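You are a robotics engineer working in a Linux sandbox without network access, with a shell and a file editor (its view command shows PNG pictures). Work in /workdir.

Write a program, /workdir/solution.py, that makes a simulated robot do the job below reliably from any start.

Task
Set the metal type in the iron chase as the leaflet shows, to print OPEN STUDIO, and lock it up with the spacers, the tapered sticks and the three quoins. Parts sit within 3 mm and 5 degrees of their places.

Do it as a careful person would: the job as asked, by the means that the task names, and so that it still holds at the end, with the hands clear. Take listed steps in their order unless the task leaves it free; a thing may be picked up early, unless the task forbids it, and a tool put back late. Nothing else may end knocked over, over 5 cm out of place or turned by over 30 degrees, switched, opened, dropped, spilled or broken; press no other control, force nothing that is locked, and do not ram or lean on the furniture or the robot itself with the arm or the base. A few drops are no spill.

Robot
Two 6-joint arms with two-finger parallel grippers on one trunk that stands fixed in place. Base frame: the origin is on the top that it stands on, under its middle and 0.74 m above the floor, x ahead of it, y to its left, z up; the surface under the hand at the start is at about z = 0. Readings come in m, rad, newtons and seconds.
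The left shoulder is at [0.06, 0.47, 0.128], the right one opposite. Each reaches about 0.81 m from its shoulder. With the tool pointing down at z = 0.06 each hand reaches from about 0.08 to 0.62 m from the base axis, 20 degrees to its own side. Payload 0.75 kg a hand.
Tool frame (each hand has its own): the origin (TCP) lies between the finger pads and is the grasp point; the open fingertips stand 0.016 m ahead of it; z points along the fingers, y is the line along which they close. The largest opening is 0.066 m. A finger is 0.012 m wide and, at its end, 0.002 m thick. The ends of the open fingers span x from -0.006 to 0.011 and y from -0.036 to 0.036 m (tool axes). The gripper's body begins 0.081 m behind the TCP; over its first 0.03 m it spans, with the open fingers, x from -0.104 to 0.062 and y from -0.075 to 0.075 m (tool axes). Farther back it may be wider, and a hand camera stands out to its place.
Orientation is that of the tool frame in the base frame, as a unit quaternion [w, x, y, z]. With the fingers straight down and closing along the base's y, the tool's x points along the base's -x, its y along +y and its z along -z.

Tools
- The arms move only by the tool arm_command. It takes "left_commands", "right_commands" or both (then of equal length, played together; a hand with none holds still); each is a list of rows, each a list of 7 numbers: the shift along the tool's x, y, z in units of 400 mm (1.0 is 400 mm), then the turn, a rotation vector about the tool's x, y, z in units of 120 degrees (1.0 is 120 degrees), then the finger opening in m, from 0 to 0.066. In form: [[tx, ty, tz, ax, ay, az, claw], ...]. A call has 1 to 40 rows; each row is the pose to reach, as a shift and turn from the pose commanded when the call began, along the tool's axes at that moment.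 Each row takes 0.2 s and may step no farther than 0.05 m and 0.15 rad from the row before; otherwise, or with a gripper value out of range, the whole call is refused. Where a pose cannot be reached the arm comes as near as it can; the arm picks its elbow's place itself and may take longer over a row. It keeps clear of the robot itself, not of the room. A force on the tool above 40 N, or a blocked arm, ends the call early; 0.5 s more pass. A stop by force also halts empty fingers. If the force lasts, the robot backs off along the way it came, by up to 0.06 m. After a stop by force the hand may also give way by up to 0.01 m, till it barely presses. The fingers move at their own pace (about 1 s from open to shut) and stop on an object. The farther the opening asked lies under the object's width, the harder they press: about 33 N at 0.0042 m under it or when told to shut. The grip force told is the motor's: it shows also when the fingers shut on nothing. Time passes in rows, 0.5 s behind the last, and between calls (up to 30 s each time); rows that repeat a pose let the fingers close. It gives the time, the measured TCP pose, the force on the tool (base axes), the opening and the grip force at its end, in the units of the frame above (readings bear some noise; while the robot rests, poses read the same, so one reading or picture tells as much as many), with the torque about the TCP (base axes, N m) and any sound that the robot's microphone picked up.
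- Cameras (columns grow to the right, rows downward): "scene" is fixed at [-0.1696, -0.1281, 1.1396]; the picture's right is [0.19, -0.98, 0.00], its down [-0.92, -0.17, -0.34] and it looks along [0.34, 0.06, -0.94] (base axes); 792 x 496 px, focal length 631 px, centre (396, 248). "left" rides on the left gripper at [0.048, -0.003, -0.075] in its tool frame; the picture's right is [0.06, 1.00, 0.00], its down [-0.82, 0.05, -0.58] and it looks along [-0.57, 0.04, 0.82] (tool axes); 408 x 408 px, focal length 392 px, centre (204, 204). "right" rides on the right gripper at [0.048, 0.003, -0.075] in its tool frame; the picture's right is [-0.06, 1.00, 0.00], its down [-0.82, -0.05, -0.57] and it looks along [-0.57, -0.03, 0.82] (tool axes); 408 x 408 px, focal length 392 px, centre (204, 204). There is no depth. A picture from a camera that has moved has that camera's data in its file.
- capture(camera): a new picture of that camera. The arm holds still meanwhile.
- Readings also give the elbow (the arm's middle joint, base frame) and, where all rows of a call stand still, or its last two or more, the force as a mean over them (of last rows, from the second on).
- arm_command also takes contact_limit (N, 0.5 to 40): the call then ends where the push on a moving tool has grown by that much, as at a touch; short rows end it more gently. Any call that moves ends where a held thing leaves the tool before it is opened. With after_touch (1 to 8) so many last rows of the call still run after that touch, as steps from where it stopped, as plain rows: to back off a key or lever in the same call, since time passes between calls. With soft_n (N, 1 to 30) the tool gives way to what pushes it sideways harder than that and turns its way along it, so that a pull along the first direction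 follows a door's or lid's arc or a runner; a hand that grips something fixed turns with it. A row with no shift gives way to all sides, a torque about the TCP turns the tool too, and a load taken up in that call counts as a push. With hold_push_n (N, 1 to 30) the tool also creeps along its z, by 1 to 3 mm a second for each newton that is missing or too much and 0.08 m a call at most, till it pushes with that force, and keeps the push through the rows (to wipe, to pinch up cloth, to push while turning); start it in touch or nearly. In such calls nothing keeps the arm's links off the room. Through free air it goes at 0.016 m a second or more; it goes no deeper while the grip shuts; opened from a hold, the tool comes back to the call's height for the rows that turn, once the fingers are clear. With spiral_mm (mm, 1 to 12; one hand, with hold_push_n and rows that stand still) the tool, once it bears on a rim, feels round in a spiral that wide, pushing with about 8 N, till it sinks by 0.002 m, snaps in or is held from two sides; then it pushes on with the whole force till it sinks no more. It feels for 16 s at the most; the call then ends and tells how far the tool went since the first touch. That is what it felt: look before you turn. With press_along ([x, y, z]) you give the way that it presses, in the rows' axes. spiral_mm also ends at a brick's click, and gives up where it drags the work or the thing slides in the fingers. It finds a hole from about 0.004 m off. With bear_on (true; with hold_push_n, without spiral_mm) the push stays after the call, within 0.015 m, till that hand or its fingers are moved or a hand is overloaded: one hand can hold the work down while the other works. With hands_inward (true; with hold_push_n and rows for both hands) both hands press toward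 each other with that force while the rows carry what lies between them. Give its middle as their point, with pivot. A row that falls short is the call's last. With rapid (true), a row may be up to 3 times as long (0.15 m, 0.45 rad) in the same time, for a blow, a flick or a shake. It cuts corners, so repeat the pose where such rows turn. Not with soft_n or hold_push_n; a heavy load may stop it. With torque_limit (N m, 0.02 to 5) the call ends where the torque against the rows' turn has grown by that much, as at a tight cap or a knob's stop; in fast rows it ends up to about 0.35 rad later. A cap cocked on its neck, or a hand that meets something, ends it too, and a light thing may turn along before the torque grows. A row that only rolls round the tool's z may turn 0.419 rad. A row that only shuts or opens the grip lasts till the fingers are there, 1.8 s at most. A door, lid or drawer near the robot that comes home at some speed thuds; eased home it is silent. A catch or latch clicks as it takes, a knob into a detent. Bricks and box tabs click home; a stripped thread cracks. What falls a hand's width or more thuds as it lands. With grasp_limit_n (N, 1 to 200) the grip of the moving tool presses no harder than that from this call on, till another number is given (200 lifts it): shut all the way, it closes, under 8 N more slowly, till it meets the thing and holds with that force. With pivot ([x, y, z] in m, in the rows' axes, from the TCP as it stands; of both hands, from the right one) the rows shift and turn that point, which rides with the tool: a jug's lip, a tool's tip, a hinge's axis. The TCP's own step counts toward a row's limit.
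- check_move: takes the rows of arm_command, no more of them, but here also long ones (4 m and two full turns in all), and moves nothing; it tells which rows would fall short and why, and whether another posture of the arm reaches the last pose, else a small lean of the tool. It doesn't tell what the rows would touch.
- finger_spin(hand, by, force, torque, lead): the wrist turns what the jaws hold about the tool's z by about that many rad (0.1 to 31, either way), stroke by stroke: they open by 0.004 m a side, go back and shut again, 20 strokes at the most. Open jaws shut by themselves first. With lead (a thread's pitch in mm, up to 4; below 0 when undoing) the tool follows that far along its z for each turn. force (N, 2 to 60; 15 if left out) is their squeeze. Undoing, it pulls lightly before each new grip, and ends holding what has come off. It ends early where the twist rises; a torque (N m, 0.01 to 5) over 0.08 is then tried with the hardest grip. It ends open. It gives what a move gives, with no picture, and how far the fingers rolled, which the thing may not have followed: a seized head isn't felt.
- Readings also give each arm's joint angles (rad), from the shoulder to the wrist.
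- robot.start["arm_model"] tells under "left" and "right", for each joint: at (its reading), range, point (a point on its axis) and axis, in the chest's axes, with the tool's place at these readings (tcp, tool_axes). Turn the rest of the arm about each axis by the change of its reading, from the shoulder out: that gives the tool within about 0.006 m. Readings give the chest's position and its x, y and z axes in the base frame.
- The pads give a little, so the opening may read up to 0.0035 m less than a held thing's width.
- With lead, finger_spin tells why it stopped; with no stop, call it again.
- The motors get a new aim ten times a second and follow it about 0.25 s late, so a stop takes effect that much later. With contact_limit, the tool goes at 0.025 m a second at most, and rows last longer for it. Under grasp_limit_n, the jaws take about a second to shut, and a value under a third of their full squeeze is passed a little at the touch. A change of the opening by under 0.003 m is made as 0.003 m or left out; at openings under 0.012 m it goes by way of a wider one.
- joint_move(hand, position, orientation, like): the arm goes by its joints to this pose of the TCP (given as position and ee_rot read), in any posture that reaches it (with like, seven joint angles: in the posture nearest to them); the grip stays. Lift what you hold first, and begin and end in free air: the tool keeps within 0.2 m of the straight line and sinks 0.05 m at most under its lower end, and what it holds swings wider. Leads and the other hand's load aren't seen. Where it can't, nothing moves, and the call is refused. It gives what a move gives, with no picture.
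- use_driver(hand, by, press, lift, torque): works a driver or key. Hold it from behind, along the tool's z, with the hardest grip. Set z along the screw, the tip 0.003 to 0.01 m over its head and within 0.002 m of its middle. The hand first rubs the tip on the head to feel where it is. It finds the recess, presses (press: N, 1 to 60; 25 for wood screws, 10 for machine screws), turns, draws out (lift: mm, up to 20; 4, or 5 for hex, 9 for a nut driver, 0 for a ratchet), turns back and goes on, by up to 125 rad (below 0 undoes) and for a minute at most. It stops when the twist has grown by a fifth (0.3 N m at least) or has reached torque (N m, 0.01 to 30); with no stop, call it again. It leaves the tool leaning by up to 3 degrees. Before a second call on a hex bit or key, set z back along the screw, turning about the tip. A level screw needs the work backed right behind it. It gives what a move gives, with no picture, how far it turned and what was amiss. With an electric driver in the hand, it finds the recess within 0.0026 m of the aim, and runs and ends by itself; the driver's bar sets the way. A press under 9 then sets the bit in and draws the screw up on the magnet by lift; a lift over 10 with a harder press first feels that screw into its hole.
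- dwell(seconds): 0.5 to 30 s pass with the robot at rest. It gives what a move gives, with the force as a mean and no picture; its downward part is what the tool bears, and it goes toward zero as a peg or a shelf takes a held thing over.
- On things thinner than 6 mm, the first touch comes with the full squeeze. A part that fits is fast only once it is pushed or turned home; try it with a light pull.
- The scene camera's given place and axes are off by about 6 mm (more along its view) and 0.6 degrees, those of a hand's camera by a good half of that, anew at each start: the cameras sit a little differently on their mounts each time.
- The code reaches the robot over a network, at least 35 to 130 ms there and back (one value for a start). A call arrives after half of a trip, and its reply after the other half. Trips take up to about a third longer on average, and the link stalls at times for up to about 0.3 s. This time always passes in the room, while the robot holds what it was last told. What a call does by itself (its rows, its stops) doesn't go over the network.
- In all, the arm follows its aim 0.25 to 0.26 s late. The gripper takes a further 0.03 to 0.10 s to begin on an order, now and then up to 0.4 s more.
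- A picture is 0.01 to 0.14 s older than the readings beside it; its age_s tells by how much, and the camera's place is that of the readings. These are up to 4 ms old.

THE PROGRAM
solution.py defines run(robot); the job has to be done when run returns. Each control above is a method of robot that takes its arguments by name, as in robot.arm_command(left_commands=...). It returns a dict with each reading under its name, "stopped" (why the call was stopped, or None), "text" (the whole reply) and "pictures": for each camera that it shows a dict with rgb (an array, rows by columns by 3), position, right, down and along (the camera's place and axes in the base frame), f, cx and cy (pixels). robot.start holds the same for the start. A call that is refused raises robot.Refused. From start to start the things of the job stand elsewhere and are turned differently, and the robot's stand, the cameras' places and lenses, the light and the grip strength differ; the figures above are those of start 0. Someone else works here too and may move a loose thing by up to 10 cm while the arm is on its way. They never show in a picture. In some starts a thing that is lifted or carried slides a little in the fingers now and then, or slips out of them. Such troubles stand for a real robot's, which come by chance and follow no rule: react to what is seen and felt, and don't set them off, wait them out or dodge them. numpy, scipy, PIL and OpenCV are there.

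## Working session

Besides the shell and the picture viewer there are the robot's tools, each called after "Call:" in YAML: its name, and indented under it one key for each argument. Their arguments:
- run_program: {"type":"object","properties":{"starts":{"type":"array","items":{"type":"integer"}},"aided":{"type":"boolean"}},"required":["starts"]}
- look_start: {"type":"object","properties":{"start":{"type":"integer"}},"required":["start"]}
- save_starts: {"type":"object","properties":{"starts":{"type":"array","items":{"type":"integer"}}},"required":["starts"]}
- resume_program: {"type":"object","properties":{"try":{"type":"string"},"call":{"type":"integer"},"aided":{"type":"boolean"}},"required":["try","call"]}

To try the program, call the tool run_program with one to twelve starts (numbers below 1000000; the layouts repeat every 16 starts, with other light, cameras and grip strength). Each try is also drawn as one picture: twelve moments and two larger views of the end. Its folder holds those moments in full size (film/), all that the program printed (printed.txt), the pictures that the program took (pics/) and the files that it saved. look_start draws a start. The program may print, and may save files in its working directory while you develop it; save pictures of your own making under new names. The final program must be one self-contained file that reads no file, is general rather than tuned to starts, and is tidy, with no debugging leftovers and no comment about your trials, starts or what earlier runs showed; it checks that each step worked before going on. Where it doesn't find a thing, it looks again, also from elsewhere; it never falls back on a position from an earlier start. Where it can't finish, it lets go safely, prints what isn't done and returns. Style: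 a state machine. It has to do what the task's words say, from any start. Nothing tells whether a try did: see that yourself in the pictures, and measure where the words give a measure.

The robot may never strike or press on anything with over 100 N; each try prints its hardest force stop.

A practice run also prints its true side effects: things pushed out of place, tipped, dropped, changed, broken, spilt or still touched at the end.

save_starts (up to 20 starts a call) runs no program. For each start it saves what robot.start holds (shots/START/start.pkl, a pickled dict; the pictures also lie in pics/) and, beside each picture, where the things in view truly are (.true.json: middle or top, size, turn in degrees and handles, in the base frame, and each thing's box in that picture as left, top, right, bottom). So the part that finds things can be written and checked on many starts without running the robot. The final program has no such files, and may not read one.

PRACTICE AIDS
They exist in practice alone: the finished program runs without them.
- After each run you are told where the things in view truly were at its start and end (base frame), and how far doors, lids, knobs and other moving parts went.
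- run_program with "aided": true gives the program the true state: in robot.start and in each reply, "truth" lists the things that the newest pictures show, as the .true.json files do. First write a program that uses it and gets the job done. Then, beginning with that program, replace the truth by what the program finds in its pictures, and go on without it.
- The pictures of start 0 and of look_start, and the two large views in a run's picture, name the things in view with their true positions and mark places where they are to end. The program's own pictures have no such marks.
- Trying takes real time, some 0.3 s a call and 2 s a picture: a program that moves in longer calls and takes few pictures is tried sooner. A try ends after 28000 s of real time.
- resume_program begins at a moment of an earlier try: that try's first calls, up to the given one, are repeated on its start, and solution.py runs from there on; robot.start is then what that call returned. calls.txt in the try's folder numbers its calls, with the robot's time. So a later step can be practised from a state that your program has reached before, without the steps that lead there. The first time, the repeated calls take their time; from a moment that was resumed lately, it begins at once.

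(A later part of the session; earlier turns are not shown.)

```bash
cd /workdir; cat src/80_job*
```

```text
# ---------------------------------------------------------------------------------------------
# The state machine. Each state is a method that returns the next one
# ---------------------------------------------------------------------------------------------

@dataclass(eq=False)
class Step:
    """A part to be brought home. A quoin is tightened in several steps, each leaving less slack."""
    part: Part
    slack: float = 0.0
    pushes: list = field(default_factory=lambda: [0, 0])
    troubles: int = 0
    bad_stages: list = field(default_factory=list)


class Job:
    """The way of one part:

        choose -> pick -> lift -> bring -> put_down -> inspect -> judge -> choose
                                                          ^-- push <--'

    It begins with survey, and ends with prove and finish. A tumbled part goes from lift through
    hand_over. Any trouble leads to recover, and from there to examine and, for a lost thing, to seek.
    Where the fingers cannot get at a part, make_room and drag help.
    """

    # How far a part may lag behind its goal, by the number of pushes that it has had.
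    LAGS = np.array([0.9, 0.9, 2.0, 2.0, 2.6, 2.6]) * MM
    QUOIN_LAGS = np.array([-0.8, -0.6, -0.3, 0.5, 1.5, 2.6]) * MM
    LOOSE, SNUG = np.inf, 3 * MM
    MOST_TROUBLES = 10

    def __init__(self, robot):
        self.bench = bench = Bench(robot)
        quoins = [part for part in bench.parts if part.wedge]
        # All quoins go in before any is tight, or the first would pinch the type with gaps left in it.
        self.steps = [Step(part, self.LOOSE if part.wedge else 0.0) for part in bench.parts]
        self.steps += [Step(quoin, slack) for slack in (self.SNUG, 0.0) for quoin in quoins]
        self.step = self.steps[0]
        self.arm, self.trip, self.holding = bench.arms[0], None, False
        self.doubtful_spot = self.drag_way = None
        self.proofs = 0

    @property
    def part(self):
        return self.step.part

    def run(self, state):
        while state:
            try:
                state = state()
            except Exception as trouble:  # Whatever goes wrong, the hands must still get clear.
                note('EXC', trouble)
                print(f'Trouble: {trouble}.')
                self.step.troubles += 1
                state = self.recover if self.step.troubles < self.MOST_TROUBLES + 2 else self.finish

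    # Finding things

    def survey(self):
        """Calibrates the arms, and finds the leaflet, the chase and the parts."""
        bench, views = self.bench, []
        linked = dict.fromkeys(bench.arms, 0)
        for turned in (0, 30, -30):
            unsure = [arm for arm in bench.arms if linked[arm] < 9]
            if unsure:
                views += [view for arm in unsure for view in bench.survey(arm, turned)]
                matches = calibrate(bench.arms, views)
                note('matches', matches)
                owners = [view.arm for view in itertools.compress(views, matches > 10)]
                linked = {arm: owners.count(arm) for arm in bench.arms}
        if min(linked.values()) < 6:
            raise Trouble('the arms could not be calibrated')
        for look_more in (False, True):
            if look_more and (bench.lost or not bench.room.leaflet_found):
                views += bench.scan(~np.any([coverage(view.arm, view.tool, TABLE_CELLS, 40) for view in views], 0))
            if not bench.room.leaflet_found:
                bench.room.set_leaflet(find_leaflet(views))
            bench.find(views, TABLE)
        bench.surveyed = True
        return self.choose

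    def seek(self):
        """Looks for a lost thing: first round about where it was, then all over the table."""
        bench, thing = self.bench, self.bench.lost[0]
        for reach in (0.14, 1.0):
            area = np.clip(thing.pose[:2, 3] + np.array([[-reach], [reach]]) * 1.3, *TABLE)
            views = bench.scan(norm(TABLE_CELLS - thing.pose[:3, 3]) < reach)
            bench.find(views, TABLE if thing is bench.chase else area)
            if thing.lost and thing is not bench.chase:
                bed = carry(bench.chase.pose, at_height(grid(span(0.04, 0.04), span(0.06, 0.06))[::2], 0))
                spots = suspects(thing, views, area, bench.room, bench.solids())
                for spot in spots + [spot for spot in bed if norm(spot - thing.pose[:3, 3]) < reach]:
                    if thing.lost:
                        bench.examine(spot)
            if not thing.lost:
                return self.choose
        self.step.troubles += 2
        raise Trouble(f'the {thing.name} is nowhere to be seen')

    def examine(self):
        """Looks from all sides at the spot where something went amiss."""
        spot, self.doubtful_spot = self.doubtful_spot, None
        self.bench.examine(spot)
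        return self.choose

    def choose(self):
        """Takes up the next step of the leaflet, and decides what its part needs."""
        bench = self.bench
        if self.step.troubles >= self.MOST_TROUBLES:
            return self.finish
        if not bench.surveyed:
            return self.survey
        if self.doubtful_spot is not None:
            return self.examine
        if bench.lost:
            return self.seek
        waiting = [step.part for step in self.steps]
        self.steps[:0] = [Step(part, troubles=self.step.troubles + 1) for part in bench.parts
                          if part not in bench.set_parts + waiting]
        if not self.steps:
            return self.prove
        self.step = next((step for step in self.steps if not step.part.upright), self.steps[0])
        if self.in_lane(self.part):
            return self.inspect
        self.trip = (plan_carry if self.part.upright else plan_hand_over)(bench, self.part)
        if self.trip is None:
            self.drag_way = way_out(bench, self.part)
            return self.drag
        self.arm, self.part.pose = self.trip.arm, self.trip.pose
        note('plan', self.part.name, self.trip)
        return self.pick

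    def in_lane(self, part):
        """Whether a part lies where pushes can bring it home."""
        bench = self.bench
        if not bench.in_chase(part):
            return False
        if part.reversible and abs(yaw_of(inverse(bench.chase.pose) @ part.pose)) > np.pi / 2:
            part.pose = part.pose @ HALF_TURN
        askew = abs(yaw_of(inverse(bench.chase.pose) @ part.pose))
        return askew < 15 * DEG and norm(set_backs(part)[:, :2] - bench.offsets(part).mean(0)).min() < 6 * MM

    # Carrying

    def pick(self):
        """Measures the part from just above it, and grips it."""
        bench, arm, part, grasp = self.bench, self.arm, self.part, self.trip.grasp
        up = part.shape.ground(part.pose)[:3, 2]
        view = bench.look_from(arm, raised(part.pose @ grasp.hold, max(0.055, part.top + 0.02), up))
        if not bench.update(part, view):
            raise Trouble(f'the {part.name} is not where it was')
        if norm(unscrew(inverse(self.trip.pose) @ part.pose)[3:]) > np.pi / 2:
            raise Trouble(f'the {part.name} lies the other way round')
        opening, tool = pick_opening(grasp, part.pose, bench.solids(part), (2 * MM, 0.7 * MM)), part.pose @ grasp.hold
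        if opening is None or not arm.kinematics.reaches(tool) or bench.room.clearance(tool) < 2 * MM:
            raise Trouble(f'the {part.name} cannot be gripped as planned')
        arm.glide(raised(tool, max(0.037, part.top + 6 * MM), up), opening=opening)
        arm.trim(1.2 * MM)
        if not arm.descend(tool):
            raise Trouble(f'the fingers met something over the {part.name}')
        arm.trim(1.5 * MM, 1.5 * MM)
        arm.grip(0)
        note('grip', arm, float(grasp.width))
        # A spacer is nearly as high as it is wide. After a fall only the grip tells surely how it lies.
        felt, other_width = arm.width + PAD_GIVE, np.sort(part.shape.size)[:2].sum() - grasp.width
        rolled = part.plain and part.dropped and abs(felt - other_width) < abs(felt - grasp.width)
        if not arm.holds(grasp.width):
            arm.grip(opening)
            raise Trouble(f'the {part.name} was not gripped')
        if rolled:
            arm.grip(opening)
            arm.rise(max(FREE_HEIGHT, part.top + 0.01))
            quarter = turn(int(np.argmax(part.shape.size)), np.pi / 2)
            part.lay(part.pose @ shift(*part.shape.middle) @ quarter @ shift(*-part.shape.middle))
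            self.step.troubles += 1
            return self.choose
        held = inverse(arm.pose) @ part.pose
        held[1, 3] = inverse(grasp.hold)[1, 3]
        self.trip.grasp, self.holding = replace(grasp, hold=inverse(held)), True
        return self.lift

    def check_grip(self):
        if not self.arm.holds(self.trip.grasp.width):
            raise Trouble(f'the {self.part.name} has slipped')

    def lift(self):
        arm, part, grasp = self.arm, self.part, self.trip.grasp
        arm.rise((grasp.carrying(part.pose) @ FINGERTIPS)[2, 3])
        self.check_grip()
        return self.bring if self.trip.meeting is None else self.hand_over

    def hand_over(self):
        """Passes a tumbled part to the other hand, which takes it from above its top."""
        bench, giver, trip = self.bench, self.arm, self.trip
        taker, take = bench.other(giver), trip.take_over
        bench.travel(giver, trip.meeting @ trip.grasp.hold, load=trip.grasp.load)
        giver.trim(1.5 * MM, 1.5 * MM)
        tool = giver.pose @ inverse(trip.grasp.hold) @ take.hold
        self.check_grip()
        bench.move(taker, tool @ STAND_OFF, take.width + HAND_OVER_SPARE)
        taker.glide(tool @ shift(z=-0.03))
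        taker.trim(1.2 * MM, 1.2 * MM)
        note('meet', giver, taker)
        taken = False
        if not taker.glide(tool, contact_limit=35):
            taker.grip(0)
            taken = taker.holds(take.width)
        note('taken', taken, giver, taker, float(take.width))
        leaving, width = (giver, trip.grasp.width) if taken else (taker, take.width)
        leaving.grip(width + HAND_OVER_SPARE)
        if taken:
            self.arm, self.trip = taker, Trip(taker, take, trip.meeting, 0)
        leaving.glide(leaving.goal @ STAND_OFF)
        if not taken:
            raise Trouble(f'the {self.part.name} could not be handed over')
        self.check_grip()
        self.trip.stage = nearest_stage(bench, taker, self.part, take, self.step.bad_stages)
        return self.bring

    def bring(self):
        """Carries the part over its goal, and looks whether it has slid in the fingers."""
        bench, arm, part, grasp, stage = self.bench, self.arm, self.part, self.trip.grasp, self.trip.stage
        bench.travel(arm, grasp.carrying(landing(bench, part, grasp).drop if stage is None else stage), load=grasp.load)
        self.check_grip()
        view = arm.look()
        closing = np.abs(grasp.hold[:3, 1]).round()
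        reach = np.r_[(1 - closing) * 5 * MM, closing * min(8 * MM / part.shape.radius, 14 * DEG)]
        expected = view.tool @ inverse(grasp.hold)
        spread = np.array([MM, MM, MM, DEG, DEG, 2 * DEG]) + reach / 4
        fit = fit_wire(part.shape.wire, expected, [view], NO_SOLIDS, reach, spread)
        note('held', fit, expected, arm)
        slid = unscrew(inverse(expected) @ fit.pose)[:3] * (1 - closing)
        if fit.score > 0.45 and norm(slid) > 3.5 * MM:
            self.trip.grasp = replace(grasp, hold=shift(*-slid) @ grasp.hold)
        part.pose = view.tool @ inverse(self.trip.grasp.hold)
        if stage is None and not bench.measure_chase([view], (bench.chase.pose @ part.place)[:3, 3]):
            raise Trouble('the chase is not where it was')
        return self.put_down

    def put_down(self):
        """Lowers the part where it has room, slides it toward its place and lets it go."""
        bench, arm, part, grasp, stage = self.bench, self.arm, self.part, self.trip.grasp, self.trip.stage
        spot = landing(bench, part, grasp) if stage is None else Landing(stage, stage)
        note('room', float(spot.room / MM), float(np.degrees(yaw_of(inverse(spot.rest) @ spot.drop))))
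        arm.glide(shift(z=Room.TALLEST_PART - CARRY_HEIGHT) @ grasp.carrying(spot.drop))
        arm.trim(0.9 * MM)
        self.check_grip()
        note('over', arm)
        down = arm.descend(shift(z=2 * MM) @ spot.drop @ grasp.hold)
        note('down', arm)
        self.check_grip()
        if down:
            slide = (spot.rest - spot.drop)[:3, 3]
            beyond = slide / max(norm(slide), MM) * 1.5 * MM * (part.wedge is None)
            arm.glide(shift(*beyond + 1.5 * MM * UP) @ spot.rest @ grasp.hold, step=5 * MM)
        else:
            arm.glide(arm.pose)
            self.step.bad_stages += [] if stage is None else [stage]
            # A part that comes down short on two spots of the table is let go, to be gripped anew.
            if stage is None or len(self.step.bad_stages) < 2:
                raise Trouble(f'the {part.name} met something on its way down')
        arm.grip(grasp.width + LET_GO)
        self.holding, part.pose = False, spot.rest
        if not down:
            part.lost = part.dropped = True
            raise Trouble(f'the {part.name} did not come down on the bare table')
        arm.rise(max(FREE_HEIGHT, part.top + 0.01))
        return self.inspect if stage is None else self.choose

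    # Bringing a part home

    def inspect(self):
        """Measures the part in the chase."""
        bench, part = self.bench, self.part
        view = bench.close_up(part, self.arm)
        self.arm, self.trip = view.arm, None
        if not bench.measure_chase([view], part.pose[:3, 3]):
            raise Trouble('the chase is not where it was')
        # A push that brings a part up against its neighbours also sets it straight.
        if not bench.update(part, view, level(*part.pose[:2, 3], yaw_of(bench.chase.pose), FLOOR)):
            raise Trouble(f'the {part.name} does not show in the chase')
        note('offset', bench.offsets(part))
        return self.judge if self.in_lane(part) else self.choose

    def lags(self):
        """How far the part still lies behind its goal down the page and to the right, less what is allowed."""
        step, offsets = self.step, self.bench.offsets(self.part)
        counts = np.minimum(step.pushes, len(self.LAGS) - 1)
        if not step.part.wedge:
            return offsets.max(0) - self.LAGS[counts]
        allowed = self.LAGS[counts] + step.slack + MM if step.slack else self.QUOIN_LAGS[counts]
        return np.where(np.array(step.part.wedge) > 0, offsets.mean(0) - allowed, -1.0)

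    def judge(self):
        """Ends the step if its part is home."""
        bench, step, part = self.bench, self.step, self.part
        if self.lags().max() > 0:
            return self.push
        self.steps.pop(0)
        if not step.slack:
            part.pose = part.pose if part.wedge else bench.chase.pose @ part.place
            bench.set_parts.append(part)
        return self.choose

    def push(self):
        """Pushes the part with the shut fingers, the way in which it lags most."""
        bench, step, part = self.bench, self.step, self.part
        axis = int(np.argmax(self.lags()))
        step.pushes[axis] += 1
        if step.pushes[axis] > len(self.LAGS):
            raise Trouble(f'the {part.name} does not go home')
        way, aside = -bench.chase.pose[:3, axis], -bench.chase.pose[:3, 1 - axis]
        goal = bench.chase.pose @ shift(*np.multiply(part.wedge or (0, 0), step.slack)) @ part.place
        plans = [plan_push(bench, arm, part, way, goal) for arm in bench.arms]
        push = min(filter(None, plans), key=lambda push: push.cost + 2 * (push.arm is not self.arm), default=None)
        if push is None:
            step.pushes[axis] = max(step.pushes[axis], len(self.LAGS) - 1)
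            return self.make_room if self.lags()[axis] > 0 else self.judge
        arm = self.arm = push.arm
        note('push', axis, push)
        bench.travel(arm, raised(push.start, 0.04), 0)
        arm.trim(0.9 * MM)
        behind = arm.descend(push.start)
        note('behind', arm)
        if not behind:
            raise Trouble(f'the fingers met something behind the {part.name}')
        # The arm is soft: it presses by aiming beyond the goal. A short side is also wiped into its corner.
        beyond = 1.5 * MM * step.pushes[axis] * way
        if not part.wedge:
            beyond += 3.5 * MM * way + 2.5 * MM * aside * (part.shape.size[1 - axis] < 0.05)
        arm.glide(shift(*beyond) @ push.end, step=4 * MM)
        reached = (arm.pose @ FINGERTIPS - push.end @ FINGERTIPS)[:3, 3] @ way
        note('pushed', arm, float(-reached / MM))
        part.pose = shift(*(push.end - push.touch)[:3, 3] + way * min(0, reached + MM)) @ part.pose
        arm.glide(shift(*way * (reached - 3 * MM)) @ push.end)
        arm.rise()
        return self.inspect

    def prove(self):
        """Looks over the locked forme. A part that has strayed is taken up again."""
        bench = self.bench
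        self.proofs += 1
        for spot in carry(bench.chase.pose, np.array([(0, -0.045, 0.02), (0, 0.045, 0.02)])):
            bench.examine(spot)
        return self.choose if len(bench.set_parts) < len(bench.parts) and self.proofs < 3 else self.finish

    # When something goes wrong

    def recover(self):
        """Gets the hand clear. A part that it still holds goes back on the table."""
        bench, arm, part, trip = self.bench, self.arm, self.part, self.trip
        if self.holding:
            part.pose = arm.pose @ inverse(trip.grasp.hold)
            if arm.width < 4 * MM:
                self.holding, part.lost, part.dropped = False, True, True
        if trip and not part.lost:
            part.mishaps.append((trip.arm, trip.grasp.hold))
        if self.doubtful_spot is None and bench.surveyed:
            self.doubtful_spot = part.pose[:3, 3]
        if max(self.step.pushes) > len(self.LAGS):
            self.step.pushes = [0, 0]
        arm.rise(0.07)
        if not self.holding:
            self.trip = None
            return self.choose
        grasp = replace(trip.grasp, width=arm.width + PAD_GIVE)
        self.trip = Trip(arm, grasp, part.pose, 0, nearest_stage(bench, arm, part, grasp, self.step.bad_stages))
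        return self.bring

    def make_room(self):
        """A part that the fingers cannot get behind goes home before the part behind it, or is drawn home."""
        bench, part = self.bench, self.part
        self.drag_way = way = -bench.chase.pose[:3, np.argmax(self.lags())]
        self.step.pushes = [0, 0]
        behind = [step for step in self.steps[1:] if step.part is not part and bench.in_chase(step.part)
                  and overlap(part.shape, shift(*-way * 0.01) @ part.pose, step.part.solids) > 2 * MM]
        if not behind:
            return self.drag
        self.step.troubles += 1
        self.steps.insert(0, self.steps.pop(self.steps.index(behind[0])))
        return self.choose

    def drag(self):
        """Draws a part that the fingers cannot get round along by its top. It is then looked for anew."""
        bench, part = self.bench, self.part
        stroke = plan_drag(bench, part, self.drag_way)
        if stroke is None:
            raise Trouble(f'no way to get at the {part.name}')
        arm = self.arm = stroke.arm
        note('drag', part.name, stroke)
        bench.travel(arm, raised(stroke.start, max(FREE_HEIGHT, part.top + 0.015)), 0)
        arm.trim()
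        if arm.descend(stroke.start):
            arm.glide(stroke.touch, step=3 * MM)
            arm.glide(stroke.end, step=3 * MM)
        part.lost = part.dropped = True
        raise Trouble(f'the {part.name} was hemmed in')

    def finish(self):
        """Lets go of anything still held, clears the hands and tells what is not done."""
        bench, arm = self.bench, self.arm
        try:
            if self.holding:
                arm.descend(shift(z=6 * MM - (arm.goal @ FINGERTIPS)[2, 3]) @ arm.goal)
                arm.grip(min(arm.width + 2 * LET_GO, WIDE_OPEN))
            arm.rise(0.07)
            for arm in (arm, bench.other(arm)):
                bench.park(arm)
        except Exception as trouble:
            print(f'The hands are not clear: {trouble}.')
        undone = [part.name for part in bench.parts if part not in bench.set_parts]
        print('Not done: ' + ', '.join(undone) + '.' if undone else 'The forme is set and locked up.')


def run(robot):
    job = Job(robot)
    job.run(job.choose)
```

```bash
cd /workdir; cat src/75_plan.py
```

```text
# ---------------------------------------------------------------------------------------------
# Planning grasps, and the trips on which parts are carried
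# ---------------------------------------------------------------------------------------------

LET_GO = 4.5 * MM
ROOMY = 3.5 * MM
CARRY_HEIGHT = 0.046


def nearby(solids, points, distance):
    return solids[plane_gaps(points, solids).max(-1).min(0) < distance]


def finger_gap(tool, opening, solids):
    points = carry(tool, finger_points(opening))
    return min(gap_to(points, solids).min(), points[:, 2].min() + MM)


@dataclass
class Grasp:
    """A way to hold a part: the tool's pose in the part's frame, and the width between the fingers.

    The rest is the part's pose on a level table with the hand coming from above.
    """
    shape: Shape
    rest: np.ndarray
    hold: np.ndarray
    width: float
    cost: float

    @property
    def load(self):
        """Balls of the tool frame that hold the part."""
        return np.c_[carry(inverse(self.hold), self.shape.spine(7)), np.full(7, 0.016)]

    def carrying(self, pose):
        """The tool's pose with the part lifted from this pose to the height at which it is carried."""
        return shift(z=CARRY_HEIGHT - carry(pose, self.shape.corners)[..., 2].min(-1)) @ pose @ self.hold

    def strain(self, bench, arm, pose):
        return np.maximum(bench.room.strain(arm, pose @ self.hold), bench.room.strain(arm, self.carrying(pose)))


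def grasps(shape, face=Shape.BOTTOM, rolls=(0,), offsets=(0, -0.12, 0.12), heights=(0, 2.5 * MM)):
    """Grasps on a shape that lies on this face: across each pair of opposite sides, and leaning along them."""
    rest, found = shape.rests[face], []
    planes, corners = shape.box @ inverse(rest), carry(rest, shape.corners)
    bottom = max(5.5 * MM, corners[:, 2].max() - 18 * MM)
    for pair in [pair for pair in Shape.OPPOSITE_FACES if face not in pair]:
        for sides in (planes[list(pair)], planes[list(pair[::-1])]):
            axes = frame(sides[0, :3] - sides[1, :3], UP)
            along, across = axes[:3, 0], axes[:3, 1]
            on_glyph = shape.relief > 0 and Shape.TOP in pair
            for offset in offsets:
                point = at_height(carry(rest, shape.middle[None])[0, :2], 0) + offset * np.ptp(corners @ along) * along
                near, far = -plane_gaps(point + bottom * UP, sides) / (sides[:, :3] @ across)
                point += across * (near + far + on_glyph * shape.relief * sides[0, :3] @ rest[:3, 2]) / 2
                for lean, roll, higher in grid(span(40, 10) * DEG, rolls, heights) if near - far < 0.045 else ():
                    height = bottom + higher + 5 * MM * abs(np.sin(lean)) + (near - far) / 2 * abs(np.sin(roll))
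                    tips = shift(*point + height * UP) @ axes @ turn(0, roll) @ tool_pose(0, 0, 0, 0, lean)
                    cost = (lean / (22 * DEG)) ** 2 + 5 * abs(offset) + 300 * higher + 6 * on_glyph
                    found.append(Grasp(shape, rest, inverse(rest) @ tips @ inverse(FINGERTIPS),
                                       near - far + on_glyph * shape.relief, cost))
    return [grasp for grasp in found if lowest(rest @ grasp.hold, BODY_BALLS) > Room.TALLEST_PART]


def pick_opening(grasp, pose, solids, margins=(2 * MM,)):
    """How wide the fingers can be open around a part that lies at this pose, or None."""
    for margin, spare in itertools.product(margins, (16 * MM, 11 * MM, 7 * MM)):
        if finger_gap(pose @ grasp.hold, grasp.width + spare, solids) > margin:
            return grasp.width + spare
    return None


def set_backs(part):
    """The shifts from its place at which a part may be put down, to be pushed home from there."""
    if part.wedge is None:
        return at_height(grid(np.arange(24) * MM, np.arange(24) * MM), 0)
    return at_height(np.outer(np.arange(64) * MM, part.wedge), 0)


@dataclass
class Landing:
    """Where a part is lowered, with how much room round it, and where it is then slid to and let go."""
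    drop: np.ndarray
    rest: np.ndarray
    room: float = ROOMY
    cost: float = 0.0


def landing(bench, part, grasp):
    """The best landing in the chase for a part that is held so."""
    place, backs = bench.chase.pose @ part.place, set_backs(part)
    shifts, lengths = backs @ place[:3, :3].T, np.abs(backs).sum(1)
    shut, opened = (carry(grasp.hold, finger_points(grasp.width + extra)) for extra in (0, LET_GO))
    low, rim = shut[:, 2] < Room.TALLEST_PART - FLOOR, part.shape.rim(3 * MM, part.shape.height / 2)
    solids = nearby(bench.solids(part), carry(place, np.r_[opened[low], rim]), norm(shifts).max() + 8 * MM)

    def gaps(pose, points):
        points = carry(pose, points)
        return np.array([gap_to(points + step, solids).min() for step in shifts])

    part_gaps, options = gaps(place, rim), []
    # A long bar may find more room if it comes down a little askew.
    for yaw in np.radians([0, -2, 2, -4, 4]):
        askew = place @ turn(2, yaw)
        rooms = np.minimum(np.minimum(gaps(askew, shut[low]), gaps(askew, rim) if yaw else part_gaps), ROOMY)
        merits = rooms - 0.02 * lengths - abs(yaw) * 0.1 * MM / DEG
        options.append((merits.max(), merits.argmax(), rooms[merits.argmax()], askew))
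        if options[-1][2] > ROOMY - 0.5 * MM or part.shape.radius < 0.04:
            break
    _, drop, room, askew = max(options, key=lambda option: option[0])
    nearer = (np.abs(backs) <= np.abs(backs[drop])).all(1) & (part_gaps > min(-1.5 * MM, part_gaps[drop] - MM))
    nearer &= (part.wedge is None) | (lengths > 9 * MM)
    rest = np.argmin(np.where(nearer, lengths + 20 * np.maximum(0, 0.8 * MM - gaps(place, opened[low])), np.inf))
    cost = lengths[rest] / (0.014 if part.wedge is None else 0.05) + (ROOMY - room) / MM
    return Landing(shift(*shifts[drop]) @ askew, shift(*shifts[rest]) @ place, room, cost)


@dataclass
class Trip:
    """One trip of a part from its pose: into the chase, to a stage on the table, or to a meeting in the air.

    At a meeting the other hand takes the part over, with the grasp that lets it stand upright.
    """
    arm: Arm
    grasp: Grasp
    pose: np.ndarray
    cost: float
    stage: np.ndarray = None
    meeting: np.ndarray = None
    take_over: Grasp = None

    def allowed(self, bench, *goals):
        """Whether the robot lets the hand get to the part, and with it to these goals."""
        return all(bench.allows(self.arm, pose @ self.grasp.hold, self.grasp.width + 12 * MM)
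                   for pose in (self.pose, *goals))


def bad_luck(part, arm, grasp):
    """A cost for each time that much the same grasp has gone wrong."""
    return 2.5 * sum(arm is tried and norm(unscrew(inverse(hold) @ grasp.hold)[3:]) < 15 * DEG
                     for tried, hold in part.mishaps)


def ways_to_pick(bench, part, **options):
    solids, ways = nearby(bench.solids(part), part.pose[None, :3, 3], 0.15), []
    face = part.shape.facing(part.pose, -UP)
    choice = grasps(part.shape, face, **options)
    for pose in [part.pose] + [part.pose @ HALF_TURN] * (part.reversible and part.upright) if choice else ():
        tools = np.array([(pose @ grasp.hold, grasp.carrying(pose)) for grasp in choice])
        strains = [bench.room.strain(arm, tools).max(1) for arm in bench.arms]
        for grasp, costs in zip(choice, np.transpose(strains)):
            opening = np.isfinite(costs).any() and pick_opening(grasp, pose, solids)
            cramped = (grasp.width + 16 * MM - opening) / (9 * MM) if opening else np.inf
            ways += [Trip(arm, grasp, pose, cost + bad_luck(part, arm, grasp))
                     for arm, cost in zip(bench.arms, costs + cramped) if np.isfinite(cost)]
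    return ways


def awkward_picks(bench, part):
    """Yields ever more awkward ways to pick a part that lies close to something."""
    yield ways_to_pick(bench, part, offsets=(0, -0.25, 0.25), heights=(2.5 * MM, 5 * MM))
    for roll in np.radians([10, 20, 30, 40]):
        yield ways_to_pick(bench, part, rolls=(-roll, roll))


def plan_carry(bench, part):
    """The best way to bring an upright part to the chase, or None. It goes directly or by way of a stage."""
    place, picks, landings = bench.chase.pose @ part.place, ways_to_pick(bench, part), {}

    def best_endings(ways, count):
        """The cheapest of these ways to hold the part with which it can be put into the chase."""
        ways = [(way.cost + way.grasp.cost + way.grasp.strain(bench, way.arm, place), way) for way in ways]
        endings = []
        for cost, way in sorted(ways, key=lambda item: item[0]):
            if np.isinf(cost) or (len(endings) >= count and cost + 0.5 > endings[count - 1].cost):
                break
            key = way.grasp.hold.tobytes()
            if key not in landings:
                landings[key] = landing(bench, part, way.grasp)
            spot = landings[key]
            cost += spot.cost + way.grasp.strain(bench, way.arm, spot.drop) / 4
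            if np.isfinite(cost) and spot.room > 1.5 * MM and way.allowed(bench, spot.drop):
                endings = sorted(endings + [replace(way, cost=cost)], key=lambda way: way.cost)
        return endings[:count]

    direct = best_endings(picks, 1)
    if direct and direct[0].cost < 4.5:
        return direct[0]
    holds = [Trip(arm, grasp, place, bad_luck(part, arm, grasp)) for arm in bench.arms for grasp in grasps(part.shape)]
    endings = best_endings(holds, 4)
    endings += best_endings([way for way in holds if endings and way.arm is not endings[0].arm], 3)
    for ways in itertools.chain([picks], awkward_picks(bench, part)):
        staged = plan_stage(bench, part, ways, endings)
        options = direct + ([replace(staged, cost=staged.cost + 2.5)] if staged else [])
        if options:
            return min(options, key=lambda way: way.cost)
    return None


def free_poses(bench, part, rest=np.eye(4)):
    """Poses on the table with room all round the part."""
    x, y, yaw = grid(np.arange(0.06, 0.6, 0.015), np.arange(-0.42, 0.42, 0.015), np.arange(-180, 180, 30) * DEG).T
    cells = at_height(grid(np.arange(200) * 0.004 - 0.1, np.arange(300) * 0.004 - 0.6), 5 * MM)
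    solids = bench.solids(part)
    gaps = np.array([np.minimum(gap_to(row, solids), bench.room.distance(row) - 0.03) for row in np.split(cells, 200)])
    poses = level(x, y, yaw) @ rest
    rims = carry(poses, part.shape.rim(15 * MM, part.shape.height / 2))
    return poses[sample(np.float32(gaps), (rims[..., 1::-1] - (-0.6, -0.1)) / 0.004).min(1) > 0.02]


def nearest_stage(bench, arm, part, grasp, shunned):
    """The nearest free spot of the table on which a part in the hand can be put down."""
    stages = free_poses(bench, part, grasp.rest)
    moves = np.abs(arm.kinematics.joints(stages @ grasp.hold) - arm.joints).sum(1)
    costs = grasp.strain(bench, arm, stages) + np.nan_to_num(moves) + 4 * apart(stages, bench.chase.pose)
    costs += sum(20 * np.maximum(0, 0.2 - apart(stages, stage)) for stage in shunned)
    costs[bench.room.body_clearance(stages @ grasp.hold) < 0.045] = np.inf
    if np.isinf(costs.min(initial=np.inf)):
        raise Trouble(f'no free spot for the {part.name}')
    return stages[costs.argmin()]


def plan_stage(bench, part, picks, endings):
    """The best first trip to a free spot of the table from which one of the endings can pick the part."""
    if not picks or not endings:
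        return None
    stages = free_poses(bench, part)
    onward = np.min([way.cost + way.grasp.strain(bench, way.arm, stages) for way in endings], 0)
    stages, onward = stages[np.isfinite(onward)], onward[np.isfinite(onward)]
    options = []
    for arm in bench.arms if len(stages) else []:
        own = sorted([way for way in picks if way.arm is arm], key=lambda way: way.cost + way.grasp.cost)
        for way in own[:4] + own[4::max(3, len(own) // 16)]:
            costs = (way.cost + way.grasp.cost / 2 + way.grasp.strain(bench, arm, stages) + onward
                     + 2 * apart(stages, bench.chase.pose))
            options.append(replace(way, cost=costs.min(), stage=stages[costs.argmin()]))
    return next((way for way in sorted(options, key=lambda way: way.cost)
                 if np.isfinite(way.cost) and way.allowed(bench, way.stage)), None)


# ---------------------------------------------------------------------------------------------
# Planning a hand-over, which sets a tumbled part upright
# ---------------------------------------------------------------------------------------------

HAND_OVER_SPARE = 14 * MM
STAND_OFF = shift(z=-0.06)


def hands_gap(first, second):
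    """The least gap between two hands on one part, as each in turn opens and backs off."""
    gaps = []
    for staying, leaving in ((first, second), (second, first)):
        poses = inverse(staying.hold) @ leaving.hold @ shift(z=-np.arange(0, 0.031, 0.006))
        opening = leaving.width + HAND_OVER_SPARE
        centres = norm(carry(poses[0], BODY_BALLS[:, :3])[:, None] - HAND_BALLS[:, :3])
        gaps += [(centres - BODY_BALLS[:, 3:] - HAND_BALLS[:, 3]).min() - 8 * MM,
                 gap_to(carry(poses, finger_points(opening)), finger_solids(staying.width)).min(),
                 gap_to(carry(inverse(poses), finger_points(staying.width)), finger_solids(opening)).min()]
    return min(gaps)


def plan_meeting(bench, way, take_over):
    """The cost and the part's pose of the best meeting of two hands in the air."""
    hands = [(way.arm, way.grasp.hold), (bench.other(way.arm), take_over.hold)]
    pointing = [hold[:3, 2] for _, hold in hands]
    facing = inverse(frame(way.arm.side * (pointing[1] - pointing[0]), 0.01 - pointing[0] - pointing[1]))
    yaw, pitch, roll = grid(span(60, 15) * DEG, span(45, 15) * DEG, span(20, 10) * DEG).T
    places = shift(*grid([0.22, 0.28, 0.34], [-0.08, 0, 0.08], [0.1, 0.13, 0.16]).T)
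    poses = (places[:, None] @ turn(2, yaw) @ turn(1, pitch) @ turn(0, roll) @ facing).reshape(-1, 4, 4)
    poses = poses[np.all([arm.kinematics.reaches(poses @ hold) for arm, hold in hands], 0)]
    costs = 15 * poses[:, 2, 3] + 1e3 * np.maximum(0, 0.055 - carry(poses, way.grasp.shape.corners)[..., 2].min(-1))
    for arm, hold in hands:
        tools = poses @ hold
        costs += (np.maximum(bench.room.strain(arm, tools), bench.room.strain(arm, tools @ STAND_OFF))
                  + 3 * (1 + tools[:, 2, 2]) ** 2 + 1e3 * np.maximum(0, 0.05 - lowest(tools, HAND_BALLS)))
        costs[bench.room.body_clearance(tools @ STAND_OFF) < 0.045] = np.inf
    for number in [number for number in np.argsort(costs)[:4] if np.isfinite(costs[number])]:
        try:
            bench.room.way(way.arm, way.grasp.carrying(way.pose), poses[number] @ way.grasp.hold, way.grasp.load)
            for arm, hold in hands:
                bench.room.way(arm, bench.parking(arm), poses[number] @ hold @ STAND_OFF)
            return costs[number], poses[number]
        except Trouble:
            continue
    return np.inf, None


def plan_hand_over(bench, part):
    """The best way to pick a tumbled part and to hand it to the other arm, or None."""
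    offsets = (0, -0.12, 0.12, -0.25, 0.25)
    takes = grasps(part.shape, offsets=offsets, heights=(-MM,))
    for picks in itertools.chain([ways_to_pick(bench, part, offsets=offsets)], awkward_picks(bench, part)):
        pairs = [(way.cost + (way.grasp.cost + take.cost) / 3 + 4 * max(0, -way.grasp.hold[:3, 2] @ take.hold[:3, 2]),
                  way, take) for way in picks for take in takes]
        options, tries = [], 0
        for cost, way, take in sorted(pairs, key=lambda pair: pair[0])[:6000]:
            gap = hands_gap(way.grasp, take)
            if gap > 4 * MM and way.allowed(bench):
                meeting_cost, meeting = plan_meeting(bench, way, take)
                if meeting is not None:
                    options.append(replace(way, meeting=meeting, take_over=take,
                                           cost=cost + meeting_cost + max(0, 10 * MM - gap) / (2 * MM)))
                tries += 1
            if len(options) == 24 or tries == 200:
                break
        if options:
            return min(options, key=lambda way: way.cost)
    return None


# ---------------------------------------------------------------------------------------------
# Planning pushes
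# ---------------------------------------------------------------------------------------------

@dataclass
class Push:
    """A stroke of the shut fingers: it starts behind a part, and at its end the part is at its goal."""
    arm: Arm
    start: np.ndarray
    touch: np.ndarray
    end: np.ndarray
    cost: float


def pushing_tools(tippiness):
    """Tool poses (and their costs) that push along x with one side of the shut fingers, tips at the origin."""
    for yaw, flare in np.radians([(0, 20), (90, 24), (180, 11), (270, 24)]):
        for slope, roll in grid([flare, flare / 2, -3 * DEG], span(30, 15) * DEG):
            tool = turn(1, slope) @ turn(0, roll) @ turn(1, -flare) @ tool_pose(0, 0, 0, yaw) @ inverse(FINGERTIPS)
            yield tool, 8 * (1 + tool[2, 2]) + tippiness * max(slope, 0) / (20 * DEG) + abs(roll)


def plan_push(bench, arm, part, way, goal):
    """The best stroke that takes a part to a goal, bearing on the side of it that faces away from way."""
    shape, middle = part.shape, carry(part.pose, part.shape.middle[None])[0]
    axes = level(*middle[:2], np.arctan2(way[1], way[0]), FLOOR)
    homing = goal @ inverse(part.pose)
    back = part.solids[0, shape.facing(part.pose, -way)]
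    length, width, _ = np.ptp(carry(inverse(axes) @ part.pose, shape.corners), axis=0)
    lagging_end = np.clip(-yaw_of(homing) * width / (10 * MM), -0.3, 0.3)
    solids = nearby(bench.solids(part), middle[None], shape.radius + 0.1)
    fingers, options = finger_points(0), []
    for tool, cost in pushing_tools((shape.height / length) ** 2):
        points = carry(tool, fingers)
        for height, off_middle in grid([4.5 * MM, 8 * MM, shape.height - 5 * MM], span(0.3, 0.1)):
            lift = height - points[:, 2].min()
            low = points[points[:, 2] + lift < shape.height + 0.7 * MM]
            front = low[low[:, 0] > low[:, 0].max() - 0.5 * MM]
            placed = axes @ shift(0, off_middle * width - front[:, 1].mean(), lift)
            touch = shift(*way * (plane_gaps(carry(placed, low), back) / -(back[:3] @ way)).min()) @ placed @ tool
            forward, aside, _ = ((homing - np.eye(4)) @ touch @ FINGERTIPS)[:3, 3] @ axes[:3, :3]
            end = shift(*axes[:3, :3] @ (forward, np.clip(aside, -3 * MM, 3 * MM), 0)) @ touch
            options += [Push(arm, shift(*-way * run_up) @ touch, touch, end,
                             cost + 200 * height + (6 + 40 * width) * abs(off_middle - lagging_end) + extra)
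                        for run_up, extra in ((4.5 * MM, 0), (2.5 * MM, 0.6), (1 * MM, 1.2))]
    starts, ends = np.array([push.start for push in options]), np.array([push.end for push in options])
    strains = np.max([bench.room.strain(arm, tools) for tools in (starts, ends, raised(starts), raised(ends))], 0)
    options = [replace(push, cost=push.cost + strain) for push, strain in zip(options, strains) if np.isfinite(strain)]
    best = None
    for push in sorted(options, key=lambda push: push.cost):
        if best and push.cost > best.cost:
            break
        gap = min(finger_gap(tool, 0, solids) for tool in (push.start, push.end))
        cost = push.cost + max(0, 2 * MM - gap) / MM
        if gap > 0 and (not best or cost < best.cost) and bench.allows(arm, push.start, 0):
            best = replace(push, cost=cost)
    return best


def way_out(bench, part):
    """The level direction in which a part has most room."""
    shape = part.shape
    outline = carry(part.pose, np.r_[shape.rim(4 * MM, 0), shape.rim(4 * MM, shape.height)])
    outline[:, 2] = carry(part.pose, shape.middle[None])[0, 2]
    ways = turn(2, np.arange(0, 360, 15) * DEG)[:, :3, 0]
    gaps = gap_to(outline + 0.012 * ways[:, None], np.r_[bench.chase.solids[1:], bench.solids(part, bench.chase)])
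    return ways[np.argmax(np.minimum(gaps, 0.015).mean(1) + 5 * np.minimum(gaps.min(1), 0))]


def plan_drag(bench, part, way):
    """The best stroke with which the fingertips, pressed on top of a part, draw it this way."""
    shape, solids = part.shape, nearby(bench.solids(part), part.pose[None, :3, 3], part.shape.radius + 0.1)
    top = shape.upper_points(part.pose).mean(0) + UP * shape.relief * part.upright
    length, *stances = grid([0.022, 0.014], np.arange(0, 360, 30) * DEG, span(20, 20) * DEG, span(20, 20) * DEG).T
    starts = tool_pose(*top, *stances) @ inverse(FINGERTIPS)
    touches = shift(z=-4 * MM) @ starts
    ends = shift(*np.outer(way, length)) @ touches
    gaps = np.array([min(finger_gap(tool, 0, solids) for tool in pair) for pair in zip(touches, ends)])
    costs = np.where(gaps > -MM, np.maximum(0, 3 * MM - gaps) / MM + 3 * np.hypot(*stances[1:]) - 400 * length, np.inf)
    options = [Push(arm, *stroke) for arm in bench.arms for stroke in zip(
        starts, touches, ends, costs + np.max([bench.room.strain(arm, tools) for tools in (raised(starts), ends)], 0))]
    return next((push for push in sorted(options, key=lambda push: push.cost)
                 if np.isfinite(push.cost) and bench.allows(push.arm, push.start, 0)), None)
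```

```bash
cd /workdir; cat src/10_base.py src/60_arm.py
```

```text
"""Sets the type for OPEN STUDIO in the iron chase and locks it up with sticks and quoins.

The job is a state machine (class Job). The arms first survey the table and calibrate themselves
on its grain. Each part is then found, picked, put down beside its place, pushed home and
measured, in the order of the leaflet. Lengths are in metres and angles in radians.
"""

import itertools
from dataclasses import dataclass, field, replace
from functools import cached_property

import cv2
import numpy as np
from scipy.ndimage import maximum_filter1d
from scipy.spatial import ConvexHull
from scipy.spatial.transform import Rotation

MM = 0.001
DEG = np.pi / 180


class Trouble(Exception):
    """A step could not be done as it was planned."""


# ---------------------------------------------------------------------------------------------
# Poses: 4 x 4 matrices, single or stacked
# ---------------------------------------------------------------------------------------------

def turn(axis, angle):
    """The pose that turns about the x (0), y (1) or z (2) axis."""
    angle = np.asarray(angle, float)
    pose = np.zeros(angle.shape + (4, 4))
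    a, b = (axis + 1) % 3, (axis + 2) % 3
    pose[..., axis, axis] = pose[..., 3, 3] = 1
    pose[..., a, a] = pose[..., b, b] = np.cos(angle)
    pose[..., b, a] = np.sin(angle)
    pose[..., a, b] = -np.sin(angle)
    return pose


def shift(x=0.0, y=0.0, z=0.0):
    x, y, z = np.broadcast_arrays(x, y, z)
    pose = turn(2, np.zeros(x.shape))
    pose[..., :3, 3] = np.stack([x, y, z], -1)
    return pose


def level(x, y, yaw, z=0.0):
    return shift(x, y, z) @ turn(2, yaw)


def screw(twist):
    """The pose given by a shift (first three numbers) and a rotation vector (last three)."""
    twist = np.asarray(twist, float)
    pose = shift(twist[..., 0], twist[..., 1], twist[..., 2])
    pose[..., :3, :3] = Rotation.from_rotvec(twist[..., 3:]).as_matrix()
    return pose


def unscrew(pose):
    return np.concatenate([pose[..., :3, 3], Rotation.from_matrix(pose[..., :3, :3]).as_rotvec()], -1)


def inverse(pose):
    back = np.zeros_like(pose)
    back[..., :3, :3] = np.swapaxes(pose[..., :3, :3], -1, -2)
    back[..., :3, 3] = -np.einsum('...ij,...j->...i', back[..., :3, :3], pose[..., :3, 3])
    back[..., 3, 3] = 1
    return back


def carry(pose, points):
    """Points (n x 3) moved by a pose, or by each of a stack of poses."""
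    return points @ np.swapaxes(pose[..., :3, :3], -1, -2) + pose[..., None, :3, 3]


def yaw_of(pose):
    return np.arctan2(pose[..., 1, 0], pose[..., 0, 0])


def wrap(angle):
    return (angle + np.pi) % (2 * np.pi) - np.pi


def norm(vectors):
    return np.linalg.norm(vectors, axis=-1)


def apart(first, second):
    """How far apart two poses lie on the level."""
    return norm(first[..., :2, 3] - second[..., :2, 3])


def unit(vector):
    return vector / norm(vector)


def frame(y, z):
    """The turn that has this y axis, and its z axis as near as can be to this one."""
    x = unit(np.cross(y, z))
    pose = np.eye(4)
    pose[:3, :3] = np.c_[x, unit(y), np.cross(x, unit(y))]
    return pose


def flattened(pose):
    """The level pose with the same place and yaw."""
    return level(*pose[:2, 3], yaw_of(pose), pose[2, 3])


def grid(*axes):
    """Every combination of the given values, one to a row."""
    return np.stack(np.meshgrid(*axes, indexing='ij'), -1).reshape(-1, len(axes))


def span(reach, step):
    """Values from -reach to reach."""
    count = int(round(reach / step))
    return np.arange(-count, count + 1) * step


UP = np.array([0.0, 0.0, 1.0])
DOWN = turn(1, np.pi)
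HALF_TURN = turn(2, np.pi)


def tool_pose(x, y, z, yaw, pitch=0.0, roll=0.0):
    """A tool that points down, turned by yaw and leaning by pitch and roll."""
    return level(x, y, yaw, z) @ turn(1, pitch) @ turn(0, roll) @ DOWN


# ---------------------------------------------------------------------------------------------
# Moving an arm
# ---------------------------------------------------------------------------------------------

class Arm:
    """Moves one arm to true poses, allowing for its calibration, its sag and its joints' friction."""

    IDLE_FRICTION = np.array([2.4, 1.3, 2.2, 2.8, 2.8, 3.3]) * 1e-3

    def __init__(self, robot, hand):
        self.robot, self.hand = robot, hand
        self.side = 1 if hand == 'left' else -1
        start, shot = robot.start, robot.start['pictures'][hand]
        self.lens = Lens(shot)
        shoulder = np.add(start['arm_model'][hand]['point'][1], (0, 0, start['chest position'][2]))
        self.kinematics = Kinematics(shoulder, inverse(self.read_pose(start)) @ camera_pose(shot))
        self.wood = None
        self.opening = WIDE_OPEN
        self.take(start)
        self.lose_aim()

    def read_pose(self, reply):
        w, x, y, z = reply[f'{self.hand}_ee_rot']
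        pose = shift(*reply[f'{self.hand}_position'])
        pose[:3, :3] = Rotation.from_quat([x, y, z, w]).as_matrix()
        return pose

    def take(self, reply):
        self.read = self.read_pose(reply)
        self.joints = self.kinematics.read_joints(self.read)
        self.width = reply[f'{self.hand}_width']
        self.force = np.array(reply[f'{self.hand}_ft_force'])

    def lose_aim(self):
        """Notes that the commanded pose is known only roughly, as after a stop."""
        self.aim, self.wanted, self.aim_known = self.read, self.joints, False
        self.heading, self.bias = np.zeros((2, 6))

    def fix_aim(self):
        """Makes the commanded pose known exactly, by commanding it outright. Only in free air."""
        x, y, z, w = Rotation.from_matrix(self.aim[:3, :3]).as_quat()
        try:
            self.take(self.robot.joint_move(hand=self.hand, position=self.aim[:3, 3].tolist(),
                                            orientation=[float(part) for part in (w, x, y, z)]))
            self.aim_known = True
        except self.robot.Refused:
            pass

    @property
    def pose(self):
        return self.kinematics.pose(self.joints)

    @property
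    def goal(self):
        return self.kinematics.pose(self.wanted)

    @property
    def miss(self):
        """From where the fingertips are to where they should be."""
        return (self.goal @ FINGERTIPS - self.pose @ FINGERTIPS)[:3, 3]

    def aim_for(self, joints):
        """The pose to command so that the joints, moving as they last did, come to rest here."""
        upper, fore = np.sin(joints[1] + UPPER_ARM_BEND), np.sin(joints[1] + joints[2])
        sag = np.array([0, 0.0142 * upper + 0.0111 * fore, 0.0081 * fore, 0, 0, 0])
        friction = self.IDLE_FRICTION + 0.65 * np.abs(sag)
        return self.kinematics.read_pose(joints - sag + self.heading * friction + self.bias)

    def follow(self, poses, opening=None, **options):
        """Runs the tool through true poses, one to a row. Gives why it stopped, or None."""
        rows = self.kinematics.joints(np.array(poses))
        if np.isnan(rows).any():
            raise Trouble('a pose is out of reach')
        aims = []
        for joints in rows:
            self.heading = np.clip(self.heading + (joints - self.wanted) / 0.002, -1, 1)
            self.wanted = joints
            aims.append(self.aim_for(joints))
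        return self.send(aims, opening, **options)

    def glide(self, goal, step=0.012, **options):
        """Moves along a straight line, and eases in."""
        start = self.goal
        change = unscrew(inverse(start) @ goal)
        rows = int(max(norm(change[:3]) / step, norm(change[3:]) / 0.08)) + 1
        shares = np.r_[np.arange(1, rows) / rows, 1 - 0.25 / rows, 1]
        return self.follow(start @ screw(np.outer(shares, change)), **options)

    def correct(self):
        """Shifts the aim against what the joints still miss."""
        errors = np.clip(self.wanted - self.joints, -0.015, 0.015)
        self.bias += errors * np.where(errors * self.heading > 0, 0.7, 0.35)
        self.heading = np.where(np.abs(errors) > 0.003, np.sign(errors), self.heading)
        self.send([self.aim_for(self.wanted)])

    def trim(self, sideways=1.0 * MM, upright=3.0 * MM):
        """Corrects the aim till the fingertips are this near to their goal."""
        for _ in range(4):
            if norm(self.miss[:2]) > sideways or abs(self.miss[2]) > upright:
                self.correct()

    def descend(self, goal):
        """Lowers the tool to a goal. False if it meets something on the way."""
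        if self.glide(goal, contact_limit=35):
            return False
        # Friction too can hold the tool up, but with less force than a contact shows.
        for _ in range(2):
            if self.miss[2] < -3.5 * MM and self.force[2] < 11:
                self.correct()
        return self.miss[2] > -5.5 * MM

    def rise(self, height=FREE_HEIGHT):
        """Lifts the fingertips to this height: straight up or, at full stretch, a little toward the shoulder."""
        top = raised(self.goal, height)
        inward = unit(self.kinematics.shoulder[:2] - top[:2, 3])
        goals = shift(*np.outer(inward, [0, 4 * MM, 10 * MM, 20 * MM])) @ top
        stopped = self.glide(goals[np.argmax(self.kinematics.reaches(goals))])
        if stopped:
            raise Trouble(f'the {self.hand} hand was stopped as it rose: {stopped}')

    def unwind(self):
        """Brings joints that have got too near their ends back into their working range. Only in free air."""
        if not self.kinematics.reaches(self.goal):
            margin = np.abs(self.kinematics.offsets) + 0.02
            self.glide(self.kinematics.pose(np.clip(self.wanted, JOINT_LOW + margin, JOINT_HIGH - margin)))

    def holds(self, width):
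        """Whether the shut fingers are about this far apart."""
        return abs(self.width + PAD_GIVE - width) < 3.5 * MM

    def grip(self, opening):
        self.send([self.aim], opening)

    def send(self, aims, opening=None, **options):
        """Sends commanded poses in as many calls as it takes. Gives why it stopped, or None."""
        self.opening = self.opening if opening is None else opening
        rows = []
        for last, aim in zip([self.aim] + aims, aims):
            step = unscrew(inverse(last) @ aim)
            parts = int(max(norm(step[:3]) / 0.049, norm(step[3:]) / 0.148)) + 1
            rows += [last @ screw(step * part / parts) for part in range(1, parts + 1)]
        while rows:
            steps = unscrew(inverse(self.aim) @ np.array(rows[:40]))
            far = np.flatnonzero((norm(steps[:, :3]) > 0.39) | (norm(steps[:, 3:]) > 2.05))
            steps = steps[:far[0]] if len(far) else steps
            reply = self.robot.arm_command(**self.commands(steps, self.opening), **options)
            self.take(reply)
            stopped = reply['stopped'] or next((reply[name] for name in reply if 'out of reach' in name), None)
            if stopped:
                self.lose_aim()
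                return stopped
            self.aim, rows = rows[len(steps) - 1], rows[len(steps):]
        return None

    def commands(self, steps, opening):
        rows = np.c_[steps[:, :3] / 0.4, steps[:, 3:] / (120 * DEG), np.full(len(steps), opening)]
        return {f'{self.hand}_commands': rows.round(9).tolist()}

    def may_follow(self, poses, opening):
        """Whether the robot would let the tool run through these true poses."""
        aims = self.kinematics.read_pose(self.kinematics.joints(poses))
        steps = unscrew(inverse(self.aim) @ aims[::-(len(aims) // 40 + 1)][::-1])
        for last, step in zip(steps, steps[1:]):
            long_way = step[3:] * (1 - 2 * np.pi / max(norm(step[3:]), 1e-9))
            if norm(long_way - last[3:]) < norm(step[3:] - last[3:]):
                step[3:] = long_way
        return 'short' not in self.robot.check_move(**self.commands(steps, opening))['text']

    def look(self):
        return View(self, self.robot.capture(camera=self.hand)['pictures'][self.hand])
```

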